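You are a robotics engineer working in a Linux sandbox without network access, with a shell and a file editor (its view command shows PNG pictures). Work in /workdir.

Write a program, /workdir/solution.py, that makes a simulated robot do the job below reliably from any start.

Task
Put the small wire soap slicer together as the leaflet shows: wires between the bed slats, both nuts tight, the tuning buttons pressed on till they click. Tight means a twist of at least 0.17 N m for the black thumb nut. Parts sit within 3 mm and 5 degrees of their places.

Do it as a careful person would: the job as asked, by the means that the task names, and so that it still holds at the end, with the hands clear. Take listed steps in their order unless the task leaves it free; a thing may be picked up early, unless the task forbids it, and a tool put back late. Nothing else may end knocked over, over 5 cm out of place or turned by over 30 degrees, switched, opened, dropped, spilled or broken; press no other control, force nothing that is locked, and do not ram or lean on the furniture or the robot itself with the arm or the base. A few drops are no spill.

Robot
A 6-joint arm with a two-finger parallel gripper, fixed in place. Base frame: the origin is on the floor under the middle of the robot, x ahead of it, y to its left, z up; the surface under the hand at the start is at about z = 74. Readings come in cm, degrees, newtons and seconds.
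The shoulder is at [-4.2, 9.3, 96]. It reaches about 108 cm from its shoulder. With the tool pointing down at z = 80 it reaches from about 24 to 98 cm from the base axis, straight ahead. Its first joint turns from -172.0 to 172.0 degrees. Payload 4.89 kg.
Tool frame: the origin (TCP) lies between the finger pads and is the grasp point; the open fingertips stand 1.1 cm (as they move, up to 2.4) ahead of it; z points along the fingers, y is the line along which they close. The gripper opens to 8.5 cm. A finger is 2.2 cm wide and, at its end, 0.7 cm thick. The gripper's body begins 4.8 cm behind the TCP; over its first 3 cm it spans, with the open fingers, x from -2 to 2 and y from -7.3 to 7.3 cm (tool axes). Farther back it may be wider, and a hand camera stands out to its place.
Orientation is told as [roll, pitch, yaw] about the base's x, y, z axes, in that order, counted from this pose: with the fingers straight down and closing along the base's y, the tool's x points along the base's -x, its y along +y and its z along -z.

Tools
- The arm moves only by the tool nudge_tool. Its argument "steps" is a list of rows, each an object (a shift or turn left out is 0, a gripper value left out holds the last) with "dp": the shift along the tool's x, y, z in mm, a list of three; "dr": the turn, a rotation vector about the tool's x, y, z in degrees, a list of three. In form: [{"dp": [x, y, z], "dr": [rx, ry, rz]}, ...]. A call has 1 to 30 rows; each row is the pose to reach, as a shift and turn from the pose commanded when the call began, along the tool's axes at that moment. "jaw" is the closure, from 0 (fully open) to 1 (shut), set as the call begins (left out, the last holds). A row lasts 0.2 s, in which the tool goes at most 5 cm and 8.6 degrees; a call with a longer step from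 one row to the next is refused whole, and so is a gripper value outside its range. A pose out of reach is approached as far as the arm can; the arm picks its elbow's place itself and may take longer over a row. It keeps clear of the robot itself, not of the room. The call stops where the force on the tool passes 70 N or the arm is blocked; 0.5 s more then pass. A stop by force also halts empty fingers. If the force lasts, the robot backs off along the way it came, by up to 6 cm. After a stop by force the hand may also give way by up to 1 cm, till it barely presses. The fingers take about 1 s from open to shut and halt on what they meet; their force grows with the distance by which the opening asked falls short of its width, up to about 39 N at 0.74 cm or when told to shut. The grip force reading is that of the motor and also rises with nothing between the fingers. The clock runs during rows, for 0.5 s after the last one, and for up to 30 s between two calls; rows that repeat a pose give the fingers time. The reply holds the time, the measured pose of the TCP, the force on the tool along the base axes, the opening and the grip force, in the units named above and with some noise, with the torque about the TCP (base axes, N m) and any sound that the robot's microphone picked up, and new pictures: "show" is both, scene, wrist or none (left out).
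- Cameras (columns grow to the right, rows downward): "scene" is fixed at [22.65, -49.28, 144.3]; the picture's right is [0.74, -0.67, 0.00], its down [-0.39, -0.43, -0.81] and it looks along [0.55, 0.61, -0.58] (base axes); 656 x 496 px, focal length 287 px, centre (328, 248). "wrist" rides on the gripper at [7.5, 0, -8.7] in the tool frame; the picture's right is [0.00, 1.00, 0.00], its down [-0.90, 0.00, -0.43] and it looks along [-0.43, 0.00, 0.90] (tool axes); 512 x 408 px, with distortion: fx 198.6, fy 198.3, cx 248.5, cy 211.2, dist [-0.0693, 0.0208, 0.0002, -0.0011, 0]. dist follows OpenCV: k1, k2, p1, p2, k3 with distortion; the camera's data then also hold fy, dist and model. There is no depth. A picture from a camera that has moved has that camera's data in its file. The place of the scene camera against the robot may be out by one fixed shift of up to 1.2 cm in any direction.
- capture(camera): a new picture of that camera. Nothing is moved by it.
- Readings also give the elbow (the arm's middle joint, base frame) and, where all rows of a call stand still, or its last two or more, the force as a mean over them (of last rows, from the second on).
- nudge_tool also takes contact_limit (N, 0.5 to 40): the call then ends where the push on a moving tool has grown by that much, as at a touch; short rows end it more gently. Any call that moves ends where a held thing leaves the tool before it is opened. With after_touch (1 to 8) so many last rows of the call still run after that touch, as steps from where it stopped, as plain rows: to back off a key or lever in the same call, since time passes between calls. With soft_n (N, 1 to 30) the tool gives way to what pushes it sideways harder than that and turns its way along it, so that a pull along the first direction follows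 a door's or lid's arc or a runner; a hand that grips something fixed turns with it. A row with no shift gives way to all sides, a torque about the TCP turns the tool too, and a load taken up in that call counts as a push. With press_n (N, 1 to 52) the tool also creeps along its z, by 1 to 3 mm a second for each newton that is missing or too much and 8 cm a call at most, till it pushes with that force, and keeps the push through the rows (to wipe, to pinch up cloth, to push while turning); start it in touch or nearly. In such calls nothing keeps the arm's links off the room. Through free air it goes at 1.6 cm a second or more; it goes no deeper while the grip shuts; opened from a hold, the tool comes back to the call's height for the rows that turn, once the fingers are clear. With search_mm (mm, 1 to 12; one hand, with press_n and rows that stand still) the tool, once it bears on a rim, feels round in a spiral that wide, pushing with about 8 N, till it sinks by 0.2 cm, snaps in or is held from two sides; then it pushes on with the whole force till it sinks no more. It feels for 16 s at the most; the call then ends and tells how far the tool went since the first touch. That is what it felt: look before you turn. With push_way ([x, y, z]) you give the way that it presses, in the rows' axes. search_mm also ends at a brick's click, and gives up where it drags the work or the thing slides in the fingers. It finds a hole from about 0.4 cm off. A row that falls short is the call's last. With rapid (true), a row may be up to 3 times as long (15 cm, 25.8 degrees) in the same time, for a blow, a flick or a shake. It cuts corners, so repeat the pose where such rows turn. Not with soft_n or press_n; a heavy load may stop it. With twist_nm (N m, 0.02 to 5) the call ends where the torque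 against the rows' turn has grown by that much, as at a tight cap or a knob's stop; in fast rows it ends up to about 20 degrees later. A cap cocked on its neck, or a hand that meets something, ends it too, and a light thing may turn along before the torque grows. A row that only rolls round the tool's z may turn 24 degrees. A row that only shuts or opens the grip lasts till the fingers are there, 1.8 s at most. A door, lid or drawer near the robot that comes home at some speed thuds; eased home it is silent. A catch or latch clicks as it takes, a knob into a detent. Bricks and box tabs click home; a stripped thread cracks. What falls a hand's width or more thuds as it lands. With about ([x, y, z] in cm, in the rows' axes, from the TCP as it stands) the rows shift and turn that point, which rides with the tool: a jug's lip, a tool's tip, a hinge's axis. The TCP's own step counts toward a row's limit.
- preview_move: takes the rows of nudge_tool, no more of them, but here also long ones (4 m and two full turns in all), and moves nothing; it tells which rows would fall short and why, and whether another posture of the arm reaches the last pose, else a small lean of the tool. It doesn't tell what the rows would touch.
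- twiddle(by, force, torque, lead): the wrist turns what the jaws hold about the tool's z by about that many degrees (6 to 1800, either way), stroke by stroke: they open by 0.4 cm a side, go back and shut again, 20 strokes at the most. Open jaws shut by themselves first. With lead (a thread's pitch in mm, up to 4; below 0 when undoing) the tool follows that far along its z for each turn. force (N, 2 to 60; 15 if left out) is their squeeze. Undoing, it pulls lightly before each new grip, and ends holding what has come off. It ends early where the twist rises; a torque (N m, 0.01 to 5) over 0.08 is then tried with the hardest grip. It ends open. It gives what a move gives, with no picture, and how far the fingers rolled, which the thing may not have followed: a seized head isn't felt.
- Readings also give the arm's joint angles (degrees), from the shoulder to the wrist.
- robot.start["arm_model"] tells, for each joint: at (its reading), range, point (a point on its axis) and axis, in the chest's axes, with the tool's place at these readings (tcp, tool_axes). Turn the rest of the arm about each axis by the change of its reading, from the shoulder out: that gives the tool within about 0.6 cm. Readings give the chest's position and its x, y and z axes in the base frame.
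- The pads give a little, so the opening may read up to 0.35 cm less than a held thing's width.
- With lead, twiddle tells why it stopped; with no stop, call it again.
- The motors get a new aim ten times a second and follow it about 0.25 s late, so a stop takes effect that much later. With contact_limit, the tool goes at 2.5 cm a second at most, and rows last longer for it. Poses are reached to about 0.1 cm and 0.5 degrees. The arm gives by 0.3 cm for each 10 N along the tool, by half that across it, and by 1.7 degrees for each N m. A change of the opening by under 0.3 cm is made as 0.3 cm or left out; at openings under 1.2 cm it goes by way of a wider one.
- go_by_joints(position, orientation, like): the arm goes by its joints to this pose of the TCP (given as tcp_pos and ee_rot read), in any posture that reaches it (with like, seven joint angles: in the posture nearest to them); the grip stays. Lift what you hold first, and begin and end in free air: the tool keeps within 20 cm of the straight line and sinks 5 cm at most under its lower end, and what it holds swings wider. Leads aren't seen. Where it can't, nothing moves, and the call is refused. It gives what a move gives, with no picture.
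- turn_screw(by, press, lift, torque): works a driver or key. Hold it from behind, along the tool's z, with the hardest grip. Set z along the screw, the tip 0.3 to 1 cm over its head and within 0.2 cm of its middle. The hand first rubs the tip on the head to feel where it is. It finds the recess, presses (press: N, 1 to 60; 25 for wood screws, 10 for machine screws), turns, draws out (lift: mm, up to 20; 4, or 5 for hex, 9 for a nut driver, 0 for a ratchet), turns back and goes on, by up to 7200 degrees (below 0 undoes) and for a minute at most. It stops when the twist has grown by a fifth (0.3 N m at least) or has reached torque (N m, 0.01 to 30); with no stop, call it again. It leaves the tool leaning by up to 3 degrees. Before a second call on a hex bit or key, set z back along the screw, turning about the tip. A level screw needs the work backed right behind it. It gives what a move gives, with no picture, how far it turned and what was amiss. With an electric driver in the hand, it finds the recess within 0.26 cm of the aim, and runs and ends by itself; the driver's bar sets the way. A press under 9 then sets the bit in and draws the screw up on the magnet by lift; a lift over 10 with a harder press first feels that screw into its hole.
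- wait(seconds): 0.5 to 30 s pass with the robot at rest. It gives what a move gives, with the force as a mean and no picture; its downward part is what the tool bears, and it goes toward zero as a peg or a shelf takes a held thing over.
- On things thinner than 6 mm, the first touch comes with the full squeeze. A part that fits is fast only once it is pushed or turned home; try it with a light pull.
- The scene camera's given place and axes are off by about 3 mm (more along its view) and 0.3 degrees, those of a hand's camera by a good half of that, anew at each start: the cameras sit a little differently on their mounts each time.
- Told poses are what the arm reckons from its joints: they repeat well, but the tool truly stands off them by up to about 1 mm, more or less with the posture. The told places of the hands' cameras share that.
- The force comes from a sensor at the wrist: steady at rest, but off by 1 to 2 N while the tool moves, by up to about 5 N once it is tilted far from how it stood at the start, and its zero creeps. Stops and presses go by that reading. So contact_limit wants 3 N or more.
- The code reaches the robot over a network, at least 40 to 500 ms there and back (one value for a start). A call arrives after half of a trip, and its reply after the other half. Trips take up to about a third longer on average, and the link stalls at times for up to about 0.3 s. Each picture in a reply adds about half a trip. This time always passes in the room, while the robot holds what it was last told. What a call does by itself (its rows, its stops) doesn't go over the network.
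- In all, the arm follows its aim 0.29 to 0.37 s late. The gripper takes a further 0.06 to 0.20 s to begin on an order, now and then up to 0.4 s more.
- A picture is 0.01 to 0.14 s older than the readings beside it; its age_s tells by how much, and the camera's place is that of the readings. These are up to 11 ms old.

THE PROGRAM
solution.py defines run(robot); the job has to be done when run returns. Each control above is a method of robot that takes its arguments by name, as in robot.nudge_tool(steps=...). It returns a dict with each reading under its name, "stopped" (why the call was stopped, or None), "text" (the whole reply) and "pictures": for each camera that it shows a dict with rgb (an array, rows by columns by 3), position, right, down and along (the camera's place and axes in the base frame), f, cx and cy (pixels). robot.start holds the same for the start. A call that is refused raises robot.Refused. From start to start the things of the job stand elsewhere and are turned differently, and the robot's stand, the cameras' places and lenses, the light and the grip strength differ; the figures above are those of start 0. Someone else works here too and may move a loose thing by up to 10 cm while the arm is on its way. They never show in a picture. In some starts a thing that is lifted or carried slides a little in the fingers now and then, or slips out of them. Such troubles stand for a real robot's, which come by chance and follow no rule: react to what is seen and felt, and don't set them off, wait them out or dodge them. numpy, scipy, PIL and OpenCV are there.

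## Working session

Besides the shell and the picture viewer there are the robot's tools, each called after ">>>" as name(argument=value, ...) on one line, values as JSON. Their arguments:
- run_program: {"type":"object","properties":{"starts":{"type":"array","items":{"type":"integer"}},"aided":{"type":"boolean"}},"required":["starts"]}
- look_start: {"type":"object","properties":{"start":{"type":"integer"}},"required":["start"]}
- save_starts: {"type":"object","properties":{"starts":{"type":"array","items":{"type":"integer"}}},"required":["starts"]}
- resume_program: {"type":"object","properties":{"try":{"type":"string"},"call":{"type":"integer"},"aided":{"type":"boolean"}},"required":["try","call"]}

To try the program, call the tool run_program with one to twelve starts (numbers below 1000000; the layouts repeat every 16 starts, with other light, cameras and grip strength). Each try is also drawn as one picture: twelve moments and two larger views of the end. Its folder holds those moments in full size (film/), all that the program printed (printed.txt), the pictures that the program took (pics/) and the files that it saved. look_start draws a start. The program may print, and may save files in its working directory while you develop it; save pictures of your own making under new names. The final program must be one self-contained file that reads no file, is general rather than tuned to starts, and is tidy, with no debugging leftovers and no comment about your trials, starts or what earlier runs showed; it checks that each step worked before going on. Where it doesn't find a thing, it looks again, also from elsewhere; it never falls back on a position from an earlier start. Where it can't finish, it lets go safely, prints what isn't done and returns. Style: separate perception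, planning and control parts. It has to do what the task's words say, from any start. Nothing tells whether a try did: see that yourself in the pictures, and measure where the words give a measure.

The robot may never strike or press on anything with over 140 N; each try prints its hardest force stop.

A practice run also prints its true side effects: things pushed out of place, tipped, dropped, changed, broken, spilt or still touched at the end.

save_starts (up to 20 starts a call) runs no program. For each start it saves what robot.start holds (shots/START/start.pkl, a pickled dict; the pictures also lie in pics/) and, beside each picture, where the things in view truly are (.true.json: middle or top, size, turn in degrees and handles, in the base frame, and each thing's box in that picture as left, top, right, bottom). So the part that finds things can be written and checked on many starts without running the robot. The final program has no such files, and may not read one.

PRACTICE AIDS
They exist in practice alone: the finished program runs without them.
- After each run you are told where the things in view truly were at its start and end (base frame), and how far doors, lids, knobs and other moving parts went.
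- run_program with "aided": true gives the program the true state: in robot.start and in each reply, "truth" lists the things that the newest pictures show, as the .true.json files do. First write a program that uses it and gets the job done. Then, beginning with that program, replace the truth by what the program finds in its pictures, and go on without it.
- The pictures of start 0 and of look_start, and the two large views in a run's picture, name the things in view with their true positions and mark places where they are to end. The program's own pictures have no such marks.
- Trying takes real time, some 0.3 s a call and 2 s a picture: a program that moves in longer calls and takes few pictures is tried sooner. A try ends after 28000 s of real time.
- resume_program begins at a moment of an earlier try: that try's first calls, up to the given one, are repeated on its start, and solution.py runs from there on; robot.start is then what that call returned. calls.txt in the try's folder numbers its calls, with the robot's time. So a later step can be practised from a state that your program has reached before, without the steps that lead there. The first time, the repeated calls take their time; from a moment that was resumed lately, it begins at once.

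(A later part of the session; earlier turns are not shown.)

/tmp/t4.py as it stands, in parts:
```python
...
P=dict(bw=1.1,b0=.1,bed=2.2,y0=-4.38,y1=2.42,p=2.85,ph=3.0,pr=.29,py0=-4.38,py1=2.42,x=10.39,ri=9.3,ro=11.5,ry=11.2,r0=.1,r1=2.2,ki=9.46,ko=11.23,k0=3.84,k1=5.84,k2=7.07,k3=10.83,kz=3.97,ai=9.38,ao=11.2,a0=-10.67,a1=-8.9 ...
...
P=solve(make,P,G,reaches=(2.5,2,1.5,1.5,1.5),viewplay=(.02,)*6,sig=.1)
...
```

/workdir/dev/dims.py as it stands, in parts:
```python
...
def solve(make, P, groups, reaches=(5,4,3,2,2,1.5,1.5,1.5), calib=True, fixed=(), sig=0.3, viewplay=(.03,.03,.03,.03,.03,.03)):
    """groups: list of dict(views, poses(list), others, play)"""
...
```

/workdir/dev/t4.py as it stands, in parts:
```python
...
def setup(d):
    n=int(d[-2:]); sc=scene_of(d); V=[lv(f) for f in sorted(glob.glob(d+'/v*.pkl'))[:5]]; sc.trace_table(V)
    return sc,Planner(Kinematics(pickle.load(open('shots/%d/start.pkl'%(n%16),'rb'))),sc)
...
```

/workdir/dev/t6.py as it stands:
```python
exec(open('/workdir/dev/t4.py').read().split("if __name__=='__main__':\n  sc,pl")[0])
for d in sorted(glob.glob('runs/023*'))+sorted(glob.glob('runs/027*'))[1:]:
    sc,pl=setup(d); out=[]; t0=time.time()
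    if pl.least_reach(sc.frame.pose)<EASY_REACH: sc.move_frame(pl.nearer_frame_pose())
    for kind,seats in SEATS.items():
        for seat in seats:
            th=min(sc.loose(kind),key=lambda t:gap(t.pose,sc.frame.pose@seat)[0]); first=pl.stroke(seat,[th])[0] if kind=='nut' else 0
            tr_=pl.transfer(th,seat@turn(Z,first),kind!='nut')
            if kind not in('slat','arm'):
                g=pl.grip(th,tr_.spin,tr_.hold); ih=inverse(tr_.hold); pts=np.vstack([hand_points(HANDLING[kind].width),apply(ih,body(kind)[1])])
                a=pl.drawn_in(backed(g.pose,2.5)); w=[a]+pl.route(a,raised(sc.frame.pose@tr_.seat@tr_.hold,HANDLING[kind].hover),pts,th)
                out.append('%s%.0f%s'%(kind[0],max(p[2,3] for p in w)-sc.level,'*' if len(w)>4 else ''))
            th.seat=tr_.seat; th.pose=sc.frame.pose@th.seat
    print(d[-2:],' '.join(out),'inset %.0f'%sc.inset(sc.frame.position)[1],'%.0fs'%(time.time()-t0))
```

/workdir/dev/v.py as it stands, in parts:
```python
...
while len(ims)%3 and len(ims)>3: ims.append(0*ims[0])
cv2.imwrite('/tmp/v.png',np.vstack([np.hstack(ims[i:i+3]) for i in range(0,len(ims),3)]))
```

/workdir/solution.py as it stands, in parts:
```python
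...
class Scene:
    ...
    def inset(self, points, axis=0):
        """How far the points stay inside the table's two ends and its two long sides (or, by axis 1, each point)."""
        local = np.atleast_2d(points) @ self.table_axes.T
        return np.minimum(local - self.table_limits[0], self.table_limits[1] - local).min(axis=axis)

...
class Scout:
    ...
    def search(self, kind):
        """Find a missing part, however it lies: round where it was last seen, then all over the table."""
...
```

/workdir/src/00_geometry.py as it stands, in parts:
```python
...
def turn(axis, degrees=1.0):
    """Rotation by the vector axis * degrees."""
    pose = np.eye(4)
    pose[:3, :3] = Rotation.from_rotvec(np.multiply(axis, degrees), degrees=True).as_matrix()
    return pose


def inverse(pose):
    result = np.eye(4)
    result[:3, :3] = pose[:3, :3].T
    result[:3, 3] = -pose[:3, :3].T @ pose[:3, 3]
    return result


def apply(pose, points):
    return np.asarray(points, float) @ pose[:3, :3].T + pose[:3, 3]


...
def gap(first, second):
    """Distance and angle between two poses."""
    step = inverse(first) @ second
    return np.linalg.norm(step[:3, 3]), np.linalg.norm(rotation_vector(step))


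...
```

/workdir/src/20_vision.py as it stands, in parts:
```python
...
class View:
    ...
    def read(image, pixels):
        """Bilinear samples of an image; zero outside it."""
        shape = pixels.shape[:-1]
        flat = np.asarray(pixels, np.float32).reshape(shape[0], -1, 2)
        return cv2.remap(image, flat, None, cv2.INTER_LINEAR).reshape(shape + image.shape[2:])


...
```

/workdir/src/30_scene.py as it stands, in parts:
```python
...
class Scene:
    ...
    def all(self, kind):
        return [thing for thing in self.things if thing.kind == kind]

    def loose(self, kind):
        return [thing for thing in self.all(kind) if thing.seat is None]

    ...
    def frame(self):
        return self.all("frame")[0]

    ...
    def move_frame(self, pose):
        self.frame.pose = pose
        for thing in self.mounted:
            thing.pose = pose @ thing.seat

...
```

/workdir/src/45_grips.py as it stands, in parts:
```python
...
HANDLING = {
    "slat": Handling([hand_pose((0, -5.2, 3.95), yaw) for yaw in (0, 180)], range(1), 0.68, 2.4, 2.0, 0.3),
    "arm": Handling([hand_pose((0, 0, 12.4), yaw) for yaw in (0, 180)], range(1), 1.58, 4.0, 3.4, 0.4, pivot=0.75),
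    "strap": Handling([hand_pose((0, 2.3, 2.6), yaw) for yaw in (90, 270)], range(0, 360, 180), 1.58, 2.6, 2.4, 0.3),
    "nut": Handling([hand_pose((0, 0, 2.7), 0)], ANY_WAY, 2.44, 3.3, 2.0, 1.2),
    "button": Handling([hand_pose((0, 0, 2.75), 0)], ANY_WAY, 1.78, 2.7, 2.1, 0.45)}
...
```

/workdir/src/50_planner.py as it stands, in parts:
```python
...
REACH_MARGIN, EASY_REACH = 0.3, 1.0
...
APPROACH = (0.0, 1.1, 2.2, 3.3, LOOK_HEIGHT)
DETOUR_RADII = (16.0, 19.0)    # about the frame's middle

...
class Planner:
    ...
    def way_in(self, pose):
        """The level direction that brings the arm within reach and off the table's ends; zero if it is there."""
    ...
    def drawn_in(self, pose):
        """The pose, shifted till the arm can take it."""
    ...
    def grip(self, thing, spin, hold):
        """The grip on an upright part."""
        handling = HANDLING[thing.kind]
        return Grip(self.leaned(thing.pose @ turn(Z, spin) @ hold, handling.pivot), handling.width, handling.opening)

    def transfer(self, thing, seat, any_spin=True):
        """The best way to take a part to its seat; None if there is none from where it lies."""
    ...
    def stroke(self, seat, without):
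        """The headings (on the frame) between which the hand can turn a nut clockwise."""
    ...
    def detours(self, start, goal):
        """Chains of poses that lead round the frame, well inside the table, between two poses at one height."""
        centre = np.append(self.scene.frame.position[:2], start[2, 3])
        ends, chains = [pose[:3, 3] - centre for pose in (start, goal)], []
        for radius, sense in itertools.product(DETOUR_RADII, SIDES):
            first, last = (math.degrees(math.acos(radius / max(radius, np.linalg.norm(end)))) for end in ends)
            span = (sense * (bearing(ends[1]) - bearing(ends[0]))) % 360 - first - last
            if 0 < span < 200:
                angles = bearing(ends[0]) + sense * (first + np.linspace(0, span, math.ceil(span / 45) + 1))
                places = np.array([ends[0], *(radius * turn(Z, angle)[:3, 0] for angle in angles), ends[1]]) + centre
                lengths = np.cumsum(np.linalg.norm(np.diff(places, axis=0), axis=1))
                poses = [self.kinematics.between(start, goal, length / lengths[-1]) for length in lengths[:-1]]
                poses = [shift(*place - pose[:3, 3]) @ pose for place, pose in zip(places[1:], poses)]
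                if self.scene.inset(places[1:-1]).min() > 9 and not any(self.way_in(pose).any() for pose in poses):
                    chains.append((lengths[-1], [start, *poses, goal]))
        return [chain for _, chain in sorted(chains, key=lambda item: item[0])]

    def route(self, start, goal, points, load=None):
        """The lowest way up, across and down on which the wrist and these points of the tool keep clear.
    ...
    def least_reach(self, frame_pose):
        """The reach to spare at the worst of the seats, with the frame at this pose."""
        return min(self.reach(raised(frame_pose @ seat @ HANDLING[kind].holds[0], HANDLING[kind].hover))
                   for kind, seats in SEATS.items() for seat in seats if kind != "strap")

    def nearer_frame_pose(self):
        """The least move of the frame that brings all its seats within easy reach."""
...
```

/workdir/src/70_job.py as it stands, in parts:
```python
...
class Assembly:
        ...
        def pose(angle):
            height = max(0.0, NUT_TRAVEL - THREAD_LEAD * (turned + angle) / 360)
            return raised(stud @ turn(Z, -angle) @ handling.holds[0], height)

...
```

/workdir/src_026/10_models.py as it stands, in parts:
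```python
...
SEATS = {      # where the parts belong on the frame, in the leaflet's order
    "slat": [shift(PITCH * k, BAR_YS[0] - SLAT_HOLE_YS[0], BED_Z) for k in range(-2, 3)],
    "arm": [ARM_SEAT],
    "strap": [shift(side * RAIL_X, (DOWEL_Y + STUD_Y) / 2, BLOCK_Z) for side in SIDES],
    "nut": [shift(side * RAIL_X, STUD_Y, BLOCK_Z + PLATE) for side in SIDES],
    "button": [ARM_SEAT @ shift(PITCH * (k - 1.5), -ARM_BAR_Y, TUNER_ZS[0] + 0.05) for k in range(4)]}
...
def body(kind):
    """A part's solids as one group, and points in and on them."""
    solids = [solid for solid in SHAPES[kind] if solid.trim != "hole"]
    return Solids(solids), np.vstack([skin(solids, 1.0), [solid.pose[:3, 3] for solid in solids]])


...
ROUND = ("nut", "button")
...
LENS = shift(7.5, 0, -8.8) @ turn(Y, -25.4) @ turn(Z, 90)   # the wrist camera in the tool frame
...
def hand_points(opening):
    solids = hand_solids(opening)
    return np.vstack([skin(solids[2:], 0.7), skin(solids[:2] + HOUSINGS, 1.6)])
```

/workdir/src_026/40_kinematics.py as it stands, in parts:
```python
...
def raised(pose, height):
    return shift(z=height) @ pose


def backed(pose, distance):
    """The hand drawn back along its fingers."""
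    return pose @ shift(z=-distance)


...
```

```bash
cd /workdir && sed -n 1,30p dev/t4.py | cut -c1-200; sed -i "s#for d in sorted(glob.glob('runs/023\*'))+sorted(glob.glob('runs/027\*'))\[1:\]:#for d in sorted(glob.glob('runs/028*'))+[x for n in (57,58,60,61) for x in sorted(glob.glob('runs/02*_start%d'%n))[-1:]]:#" dev/t6.py && python dev/t6.py
```

```text
exec(open('/workdir/dev/t2.py').read().split("if __name__")[0])
def setup(d):
    n=int(d[-2:]); sc=scene_of(d); V=[lv(f) for f in sorted(glob.glob(d+'/v*.pkl'))[:5]]; sc.trace_table(V)
    return sc,Planner(Kinematics(pickle.load(open('shots/%d/start.pkl'%(n%16),'rb'))),sc)
if __name__=='__main__':
  sc,pl=setup('runs/023_start56')
  for th in sc.all('strap'):
    t=pl.transfer(th,SEATS['strap'][0]); g=pl.grip(th,t.spin,t.hold); print(show(th.pose),show(g.pose),sc.inset(pl.kinematics.joints(g.pose)),show(pl.drawn_in(backed(g.pose,4.5))))
    print([show(p) for p in pl.route(pl.lookout(sc.frame.position,12),pl.drawn_in(backed(g.pose,4.5)),hand_points(2.6))])
  sc,pl=setup('runs/023_start57'); fr=upright(39.77,51.05,73.72,-162)
  sc.things=[t for t in sc.things if t.kind in('board','leaflet')]+[t for t in sc.all('button') if t.position[0]<14]+[Thing('frame',fr)]+[Thing(k,fr@s,s) for k in('slat','arm','strap','nut') for s in 
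  V=[lv('runs/023_start57/v04%d.pkl'%k) for k in(2,3)]; sc.measure_frame(V)
  th=sc.candidates(V,'button',np.array([30,62,0]),22)[0]
  W=[lv('runs/024_start57/v00%d.pkl'%k) for k in(2,5,7)]
  for w in W: w.remount(V[0].mount)
  sc.resolve(th,W); sc.things.append(th)
  def trial(th):
    t0=time.time(); g=pl.rescue(th); ih=inverse(g.pose)@th.pose; t1=time.time(); end=pl.resting_place(th,ih,g.opening)
    print(th.kind,'lean %.0f'%lean(th.pose),'-> pick tilt %.0f w%.2f room %.2f'%(180-lean(g.pose),g.width,pl.room(g.pose,g.opening,[th])),'mid in hand',(apply(ih,middle(th.kind))-(0,0,fingertip(g.widt
  t0=time.time(); print([show(p) for p in pl.viewpoints(th)],time.time()-t0)
  trial(th); sc.things.remove(th)
  for kind in STANCES:
    for st in STANCES[kind]:
      if kind=='arm': continue
      th=Thing(kind,lying(kind,st,(62,33,sc.level+0.8),20),askew=True); sc.things.append(th)
      try: trial(th)
      except Mishap as e: print(kind,lean(st),e)
      sc.things.remove(th)
80 s11 s17 n12 n10 b12* b12* b12* b18 inset 20 8s
81 s21 s9 n20 n12 b18 b18 b18 b18 inset 22 8s
82 s21 s9* n20 n12 b16 b16 b16 b14 inset 24 7s
83 s19 s21 n20 n20 b20 b20 b20 b20 inset 21 12s
84 s11* s17 n10* n10 b12 b12 b10 b10 inset 22 6s
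85 s11* s9 n12* n10* b18 b18 b18 b18 inset 24 9s
86 s19 s9 n10* n10* b18 b18 b20 b20 inset 20 8s
87 s11* s17 n10* n10 b10 b10 b10 b10 inset 17 5s
88 s19 s9 n20 n12 b18 b18 b18 b18 inset 17 8s
91 s11* s9 n10* n12 b18 b18 b18 b18 inset 18 7s
94 s15 s21 n20 n20 b20 b20 b20 b20 inset 17 11s
95 s19 s9 n12* n12 b18 b18 b18 b18 inset 19 8s
57 s17 s17 n10 n10 b12 b12 b10 b16 inset 16 7s
58 s11 s17 n12 n10 b12* b12* b12* b18 inset 19 7s
60 s17 s17 n12 n10 b12 b12 b10 b14 inset 22 6s
61 s19 s9* n12* n10* b18 b18 b18 b18 inset 22 8s
```

```bash
cd /workdir && cat > dev/t9.py <<'EOF'
exec(open('/workdir/dev/t4.py').read().split("if __name__=='__main__':\n  sc,pl")[0])
import matplotlib; matplotlib.use('Agg')
EOF
python dev/t9.py 2>&1 | tail -1; cat > dev/t9.py <<'EOF'
exec(open('/workdir/dev/t4.py').read().split("if __name__=='__main__':\n  sc,pl")[0])
ims=[]
for d in ['runs/028_start%s'%n for n in sys.argv[1:]]:
    sc,pl=setup(d)
    if pl.least_reach(sc.frame.pose)<EASY_REACH: sc.move_frame(pl.nearer_frame_pose())
    im=np.full((600,600,3),255,np.uint8); P=lambda p:(int(600-(p[1]+5)*5),int(600-(p[0]+5)*5))
    cs=[np.linalg.solve(sc.table_axes[:,:2],(sc.table_limits[i,0],sc.table_limits[j,1])) for i,j in((0,0),(0,1),(1,1),(1,0))]
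    cv2.polylines(im,[np.array([P(c) for c in cs])],True,(0,120,200))
    for t in sc.things:
        if t.kind!='arm':
            for p in t.points: cv2.circle(im,P(p),1,(200,200,200) if t.kind in('board','leaflet') else (90,90,90),-1)
    for kind,seats in SEATS.items():
        for seat in seats:
            th=min(sc.loose(kind),key=lambda t:gap(t.pose,sc.frame.pose@seat)[0]); first=pl.stroke(seat,[th])[0] if kind=='nut' else 0
            tr_=pl.transfer(th,seat@turn(Z,first),kind!='nut')
            if kind in ROUND:
                g=pl.grip(th,tr_.spin,tr_.hold); ih=inverse(tr_.hold); pts=np.vstack([hand_points(HANDLING[kind].width),apply(ih,body(kind)[1])])
                a=pl.drawn_in(backed(g.pose,2.5)); w=[a]+pl.route(a,raised(sc.frame.pose@tr_.seat@tr_.hold,HANDLING[kind].hover),pts,th)
                h=max(p[2,3] for p in w)-sc.level; col=(0,0,255) if h>14.5 else (0,160,0)
                cv2.polylines(im,[np.array([P(p[:3,3]) for p in w])],False,col)
                for p in (w[0],w[-1]): cv2.line(im,P(p[:3,3]),P((p@LENS)[:3,3]),(255,0,0))
            th.seat=tr_.seat; th.pose=sc.frame.pose@th.seat
    for p in sc.all('arm')[0].points: cv2.circle(im,P(p),1,(160,160,0),-1)
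    cv2.putText(im,d[-2:],(10,30),0,1,(0,0,0)); ims.append(im)
cv2.imwrite('/tmp/v.png',np.vstack([np.hstack(ims[:2]),np.hstack(ims[2:4])]))
EOF
python dev/t9.py 85 88 83 81
```

```text
ModuleNotFoundError: No module named 'matplotlib'Traceback (most recent call last):
  File "/workdir/dev/t9.py", line 4, in <module>
    sc,pl=setup(d)
          ~~~~~^^^
  File "<string>", line 3, in setup
  File "<string>", line 9, in scene_of
  File "/workdir/dev/t9.py", line 6, in <lambda>
    im=np.full((600,600,3),255,np.uint8); P=lambda p:(int(600-(p[1]+5)*5),int(600-(p[0]+5)*5))
                                                               ~~~~^~
TypeError: can only concatenate str (not "int") to str
```

View /tmp/v.png

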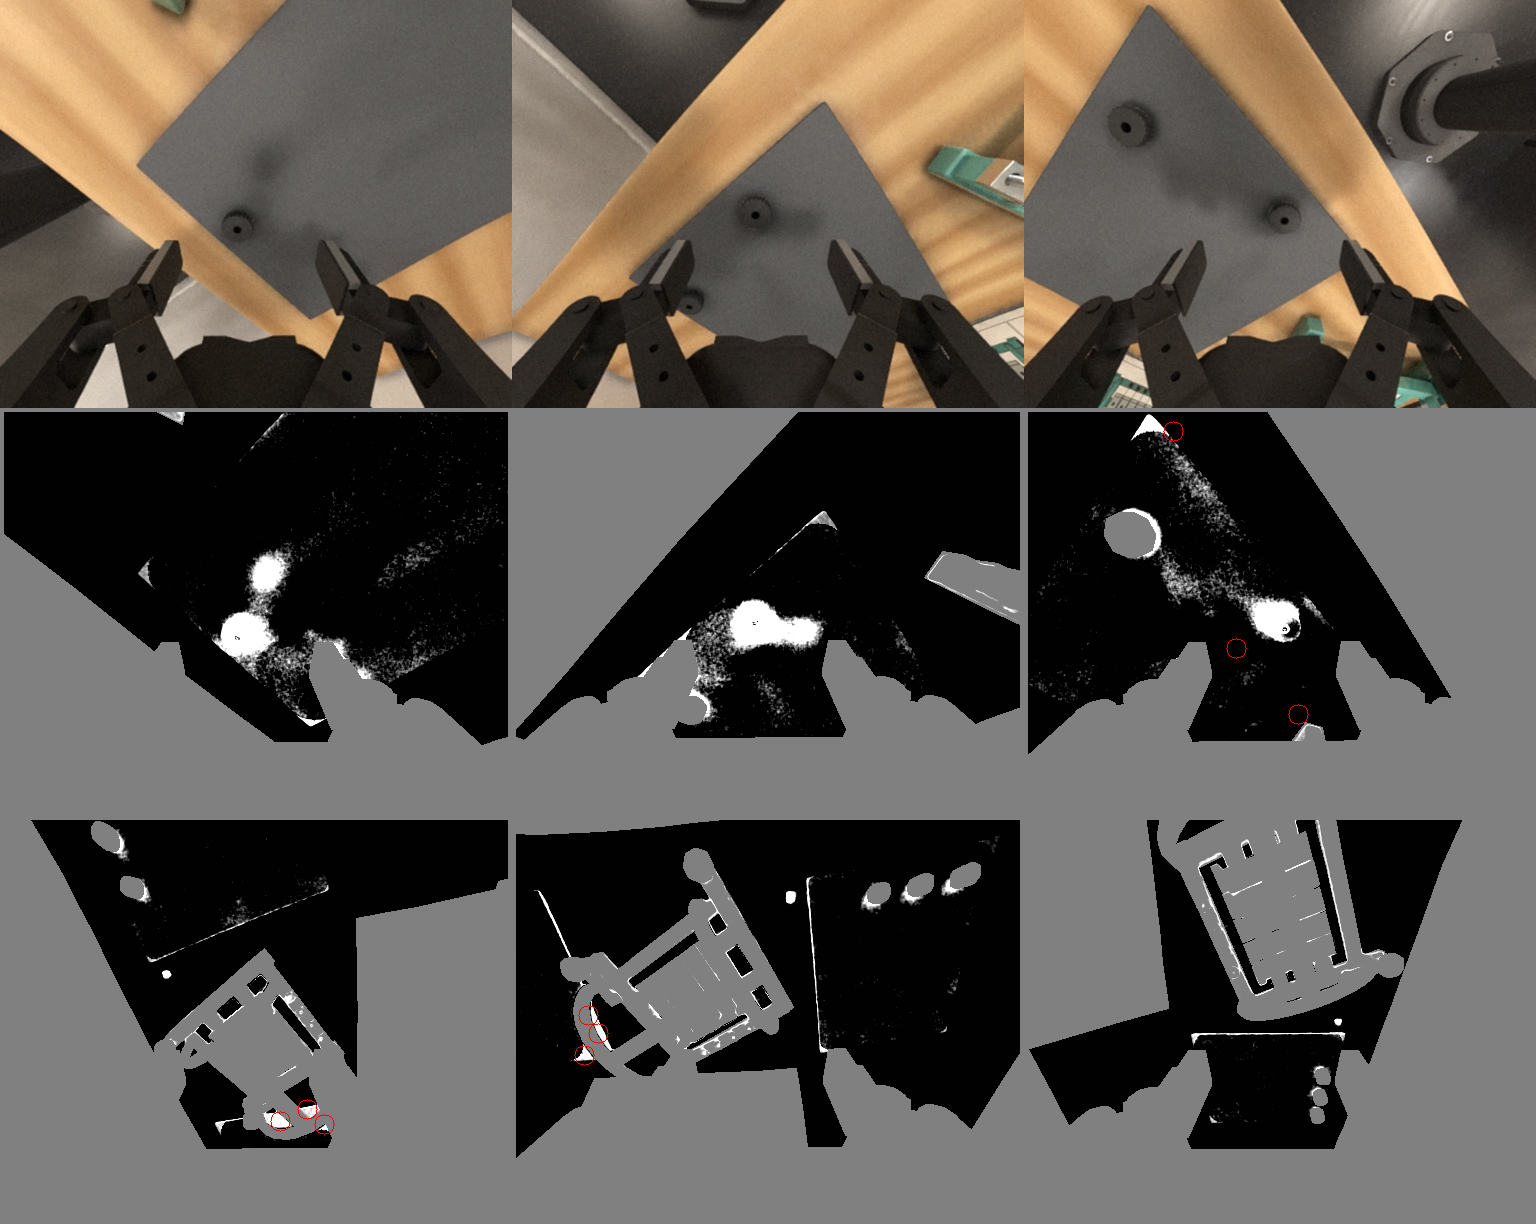

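```bash
cd /workdir && sed -i 's/P=lambda/PX=lambda/; s/P(c)/PX(c)/g; s/im,P(p)/im,PX(p)/g; s/\[P(p\[/[PX(p[/g; s/im,P(p\[:3,3\]),P((/im,PX(p[:3,3]),PX((/' dev/t9.py && python dev/t9.py 85 88 83 81
```

```text
(no output)
```

View /tmp/v.png

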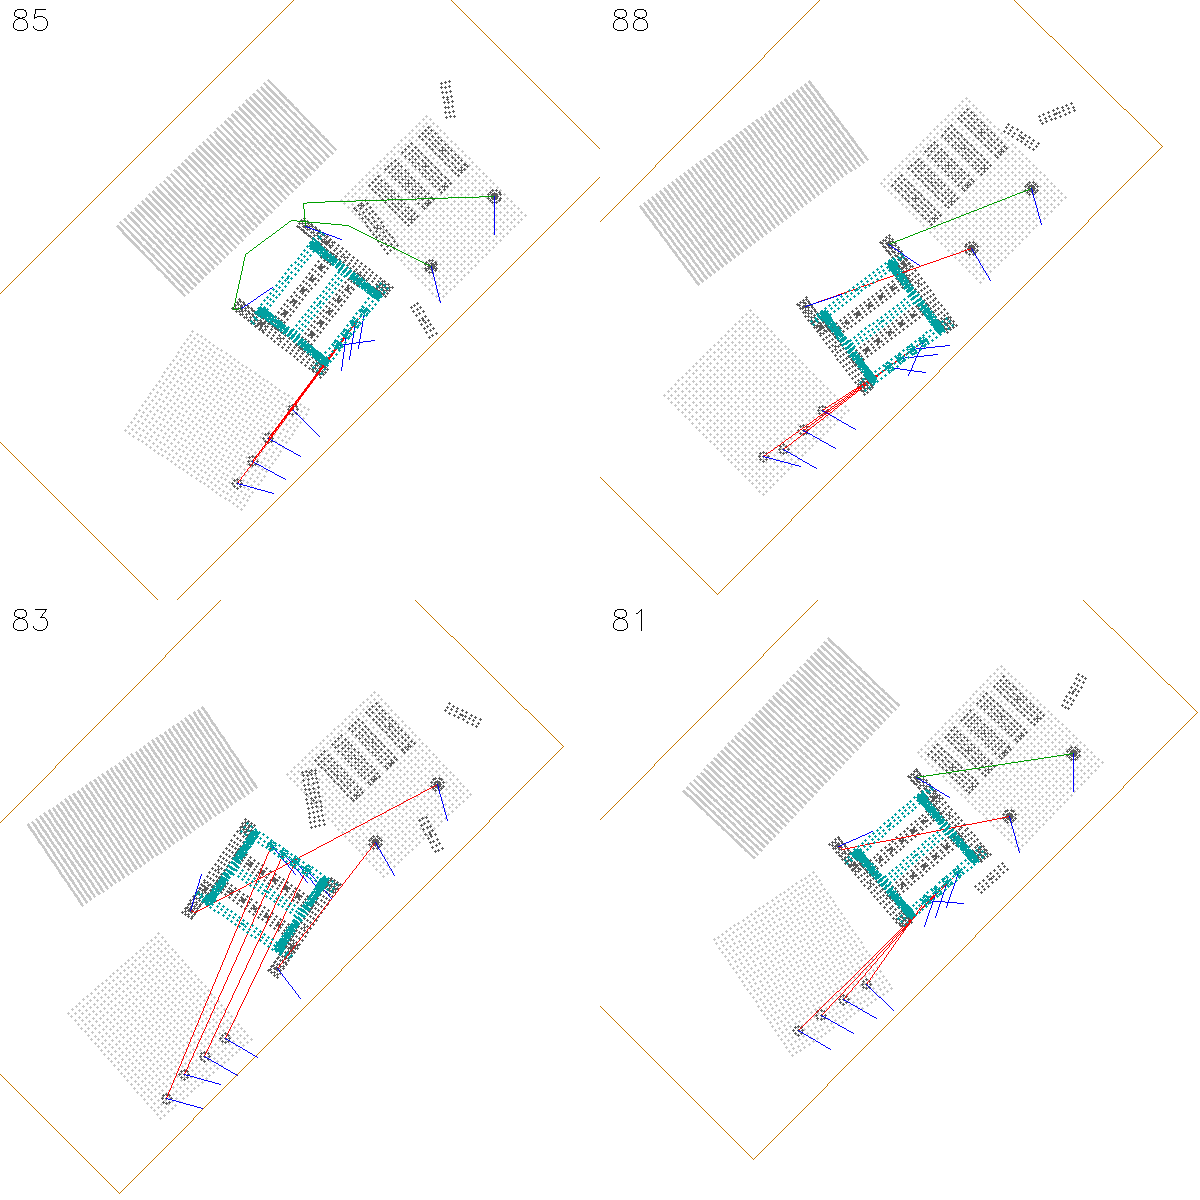

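```bash
cd /workdir && sed -i 's/^DETOUR_RADII = (16.0, 19.0)    # about/DETOUR_RADII = (15.0, 17.0, 20.0)      # about/; s/self.scene.inset(places\[1:-1\]).min() > 9 and/self.scene.inset(places[1:-1]).min() > 5 and/; s/math.ceil(span \/ 45) + 1/math.ceil(span \/ 35) + 1/' src/50_planner.py && python dev/t6.py && python dev/t9.py 85 86 83 81
```

```text
80 s11 s17 n12 n10 b12* b12* b12* b18 inset 20 9s
81 s21 s9 n20 n12 b18 b18 b12* b10* inset 22 7s
82 s11* s9* n14* n12 b16 b16 b12* b10* inset 24 7s
83 s13* s21 n12* n14* b20 b20 b20 b20 inset 21 13s
84 s9* s17 n10* n10 b12 b12 b10 b10 inset 22 5s
85 s13* s9 n10* n10* b18 b12* b12* b10* inset 24 7s
86 s11* s9 n10* n10* b18 b18 b20 b14* inset 20 7s
87 s11* s17 n10* n10 b10 b10 b10 b10 inset 17 5s
88 s19 s9 n12* n12 b18 b18 b18 b18 inset 17 7s
91 s11* s9 n10* n12 b18 b18 b18 b18 inset 18 7s
94 s15 s21 n20 n20 b20 b20 b20 b20 inset 17 9s
95 s19 s9 n10* n12 b18 b18 b18 b18 inset 19 8s
57 s17 s17 n10 n10 b12 b12 b10 b16 inset 16 6s
58 s11 s17 n12 n10 b12* b12* b12* b18 inset 19 6s
60 s17 s17 n12 n10 b12 b12 b10 b14 inset 22 6s
61 s19 s9* n10* n10* b12* b12* b12* b10* inset 22 7s
```

View /tmp/v.png

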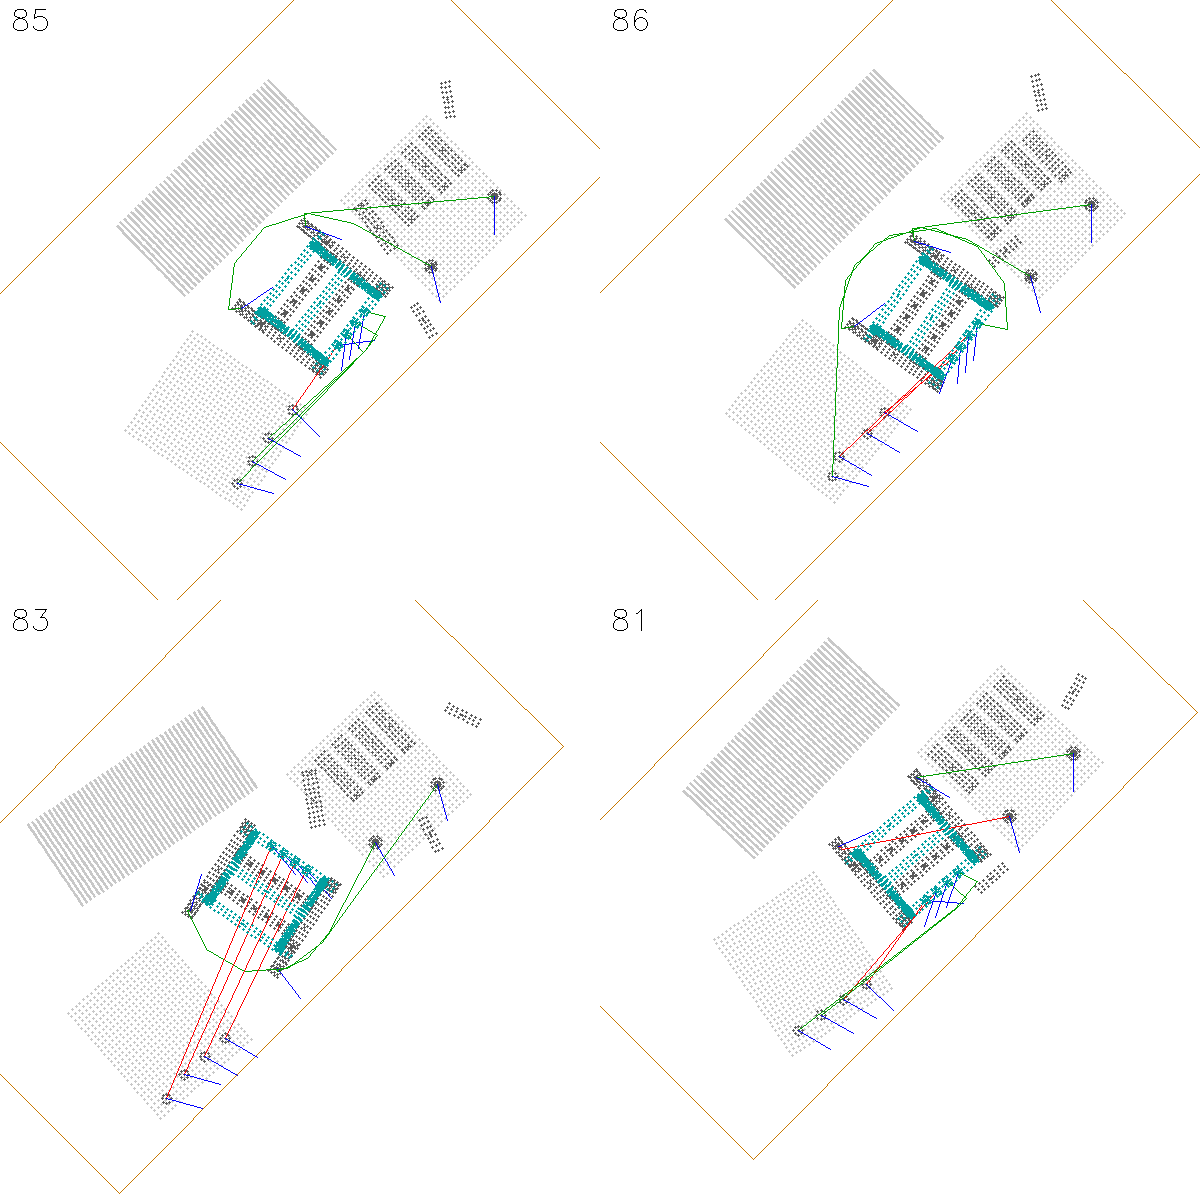

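```bash
cd /workdir && python - <<'EOF'
p='src/50_planner.py'; s=open(p).read()
s=s.replace('''DETOUR_RADII = (15.0, 17.0, 20.0)      # about the frame's middle
''','''DETOUR_RADII = (15.0, 17.0, 20.0)      # about the frame's middle
LONGEST_DETOUR = 32.0                  # beyond the straight way
''')
s=s.replace('''                if self.scene.inset(places[1:-1]).min() > 5 and not any(self.way_in(pose).any() for pose in poses):
''','''                if (lengths[-1] < gap(start, goal)[0] + LONGEST_DETOUR and self.scene.inset(places[1:-1]).min() > 5
                        and not any(self.way_in(pose).any() for pose in poses)):
''')
s=s.replace("lead round the frame, well inside the table, between","lead round the frame, inside the table's edges, between")
open(p,'w').write(s)
EOF
python dev/t6.py | head -7; python dev/build.py && cat dev/build.py && cat > dev/lint.py <<'EOF'
import ast,re,collections
s=open('/workdir/solution.py').read(); t=ast.parse(s)
print('lines',s.count('\n'),'long',[i+1 for i,l in enumerate(s.split('\n')) if len(l)>120])
uses=collections.Counter()
for n in ast.walk(t):
    if isinstance(n,ast.Name) and isinstance(n.ctx,ast.Load): uses[n.id]+=1
    if isinstance(n,ast.Attribute) and isinstance(n.ctx,ast.Load): uses[n.attr]+=1
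defs=set()
for n in ast.walk(t):
    if isinstance(n,(ast.FunctionDef,ast.ClassDef)): defs.add(n.name)
    if isinstance(n,ast.Name) and isinstance(n.ctx,ast.Store): defs.add(n.id)
    if isinstance(n,ast.Attribute) and isinstance(n.ctx,ast.Store): defs.add(n.attr)
    if isinstance(n,(ast.Import,ast.ImportFrom)): defs|={(a.asname or a.name) for a in n.names}
print('unused',sorted(d for d in defs if not uses[d] and not d.startswith('_')))
for f in ast.walk(t):
    if isinstance(f,ast.FunctionDef):
        st={n.id for n in ast.walk(f) if isinstance(n,ast.Name) and isinstance(n.ctx,ast.Store)}|{a.arg for a in f.args.args}
        ld={n.id for n in ast.walk(f) if isinstance(n,ast.Name) and isinstance(n.ctx,ast.Load)}
        if st-ld-{'_','self'}: print('local unused',f.name,st-ld-{'_','self'})
print([l for l in s.split('\n') if re.search(r'open\(|pickle|truth|print\(|trial|debug',l)])
EOF
python dev/lint.py; sed -n 1,190p solution.py
```

```text
80 s11 s17 n12 n10 b12* b12* b12* b18 inset 20 7s
81 s21 s9 n20 n12 b18 b18 b12* b10* inset 22 7s
82 s11* s9* n14* n12 b16 b16 b12* b10* inset 24 6s
83 s13* s21 n12* n14* b20 b20 b20 b20 inset 21 12s
84 s9* s17 n10* n10 b12 b12 b10 b10 inset 22 5s
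85 s13* s9 n10* n10* b18 b12* b12* b10* inset 24 7s
86 s11* s9 n10* n10* b18 b18 b20 b20 inset 20 7s
import glob,sys
src=''.join(open(f).read() for f in sorted(glob.glob('/workdir/src/*.py')))
for extra in sys.argv[1:]: src+='\n\n'+open(extra).read()
open('/workdir/solution.py','w').write(src.rstrip()+'\n')
compile(src,'solution.py','exec')
lines 2299 long []
unused ['run']
['                print(f"Trying again: {mishap}.")', '        print("Not done: " + "; ".join(undone) + "." if undone else "The slicer is assembled.")', '        print(f"Giving up: {mishap}.")']
"""Assemble the small wire soap slicer: slats, wire arm, straps, nuts, tuning buttons.

Lengths are in cm, angles in degrees, forces in N. Poses are 4 x 4 matrices; a part's own
frame has its origin in the middle of its underside, with z up.
"""
import contextlib
import itertools
import math
from dataclasses import dataclass
from functools import cached_property, lru_cache

import cv2
import numpy as np
from scipy import ndimage, sparse
from scipy.spatial.transform import Rotation

# ======================================================================================
# Geometry
# ======================================================================================

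X, Y, Z = np.eye(3)


def shift(x=0.0, y=0.0, z=0.0):
    pose = np.eye(4)
    pose[:3, 3] = x, y, z
    return pose


def turn(axis, degrees=1.0):
    """Rotation by the vector axis * degrees."""
    pose = np.eye(4)
    pose[:3, :3] = Rotation.from_rotvec(np.multiply(axis, degrees), degrees=True).as_matrix()
    return pose


def inverse(pose):
    result = np.eye(4)
    result[:3, :3] = pose[:3, :3].T
    result[:3, 3] = -pose[:3, :3].T @ pose[:3, 3]
    return result


def apply(pose, points):
    return np.asarray(points, float) @ pose[:3, :3].T + pose[:3, 3]


def rotation_vector(pose):
    return Rotation.from_matrix(pose[:3, :3]).as_rotvec(degrees=True)


def unit(vectors):
    vectors = np.asarray(vectors, float)
    return vectors / np.maximum(np.linalg.norm(vectors, axis=-1, keepdims=True), 1e-9)


def wrap(degrees):
    return (degrees + 180.0) % 360.0 - 180.0


def bearing(vector):
    return math.degrees(math.atan2(vector[1], vector[0]))


def lean(pose):
    """Angle between a pose's z axis and the vertical."""
    return math.degrees(math.acos(np.clip(pose[2, 2], -1.0, 1.0)))


def upright(x, y, z, yaw=0.0):
    return shift(x, y, z) @ turn(Z, yaw)


def gap(first, second):
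    """Distance and angle between two poses."""
    step = inverse(first) @ second
    return np.linalg.norm(step[:3, 3]), np.linalg.norm(rotation_vector(step))


def blend(first, second, share):
    step = inverse(first) @ second
    return first @ shift(*(share * step[:3, 3])) @ turn(rotation_vector(step), share)


@dataclass
class Solid:
    """A box, or a cylinder along its own z. The trim names the edges that pictures show well."""
    pose: np.ndarray
    half: np.ndarray
    cylinder: bool = False
    trim: str = "outline"
    shade: str = "any"
    fillet: float = 0.0

    def moved(self, pose):
        return Solid(pose @ self.pose, self.half, self.cylinder, self.trim, self.shade, self.fillet)

    def pieces(self, size):
        """The solid, cut into pieces no longer than the size."""
        counts = np.ceil(2 * self.half / size).astype(int)
        return [Solid(self.pose @ shift(*((2 * np.array(index) + 1) / counts - 1) * self.half), self.half / counts,
                      self.cylinder) for index in np.ndindex(*counts)]


def box(xs, ys, zs, **looks):
    limits = np.sort([xs, ys, zs], axis=1)
    return Solid(shift(*limits.mean(axis=1)), np.diff(limits, axis=1)[:, 0] / 2, **looks)


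def beam(start, end, half_x, half_y, **looks):
    """A solid whose z axis runs from start to end and whose x axis stays nearest to x."""
    start, end = np.array(start, float), np.array(end, float)
    along = unit(end - start)
    second = unit(np.cross(along, X if abs(along[0]) < 0.9 else Y))
    pose = shift(*(start + end) / 2)
    pose[:3, :3] = np.column_stack([np.cross(second, along), second, along])
    return Solid(pose, np.array([half_x, half_y, np.linalg.norm(end - start) / 2]), **looks)


def rod(start, end, radius, **looks):
    return beam(start, end, radius, radius, cylinder=True, **looks)


def post(x, y, zs, radius, **looks):
    return rod((x, y, zs[0]), (x, y, zs[1]), radius, **looks)


class Solids:
    """A group of solids that answers ray and distance queries."""

    def __init__(self, solids):
        solids = [solid for solid in solids if solid.trim != "hole"]
        self.axes = np.array([solid.pose[:3, :3] for solid in solids]).reshape(-1, 3, 3)
        self.centres = np.array([solid.pose[:3, 3] for solid in solids]).reshape(-1, 1, 3)
        self.half = np.array([solid.half for solid in solids]).reshape(-1, 1, 3)
        self.cylinder = np.array([solid.cylinder for solid in solids], bool)

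    def _local(self, points):
        return (np.atleast_2d(points)[None] - self.centres) @ self.axes

    def blocks(self, eye, points, pad=0.0):
        """For each point, whether a solid (grown by pad) lies between it and the eye."""
        start = self._local(eye)
        way = self._local(points) - start
        way[np.abs(way) < 1e-9] = 1e-9
        half = self.half + pad
        low, high = (-half - start) / way, (half - start) / way
        enter, leave = np.minimum(low, high).max(axis=2), np.maximum(low, high).min(axis=2)
        c = self.cylinder
        a = (way[c, :, :2] ** 2).sum(axis=2)
        b = (way[c, :, :2] * start[c, :, :2]).sum(axis=2)
        root = b * b - a * ((start[c, :, :2] ** 2).sum(axis=2) - half[c, :, 0] ** 2)
        reach = np.sqrt(np.maximum(root, 0.0))
        enter[c] = np.maximum(enter[c], (-b - reach) / a)
        leave[c] = np.minimum(leave[c], (-b + reach) / a)
        return ((enter < leave) & (enter < 1.0) & (leave > 0.0)).any(axis=0)

    def distance(self, points):
        """For each point, its signed distance from the nearest solid."""
        local = self._local(points)
        excess = np.abs(local) - self.half
        c = self.cylinder
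        excess[c, :, 0] = np.hypot(local[c, :, 0], local[c, :, 1]) - self.half[c, :, 0]
        excess[c, :, 1] = -1e3
        each = np.linalg.norm(np.maximum(excess, 0.0), axis=2) + np.minimum(excess.max(axis=2), 0.0)
        return each.min(axis=0, initial=1e3)


def skin(solids, spacing):
    """Points spread over the surfaces of solids."""
    points = []
    for solid in solids:
        ticks = [np.linspace(-1, 1, math.ceil(2 * half / spacing) + 1) for half in solid.half]
        grid = np.stack(np.meshgrid(*ticks), axis=-1).reshape(-1, 3)
        grid = grid[np.abs(grid).max(axis=1) > 0.999]
        if solid.cylinder:
            grid[:, :2] = unit(grid[:, :2]) * np.abs(grid[:, :2]).max(axis=1, keepdims=True)
        points.append(apply(solid.pose, grid * solid.half))
    return np.vstack(points)


# ======================================================================================
# The kit and the hand
# ======================================================================================

SIDES = (-1, 1)
PITCH = 2.86                   # between neighbouring slats, and between wires
RAIL_X = 10.4
BAR_YS = (-4.4, 2.4)           # the frame's cross bars, which carry the slat pins
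BED_Z, PAD_Z, BLOCK_Z, STUD_Z = 2.2, 2.6, 4.0, 5.6
```

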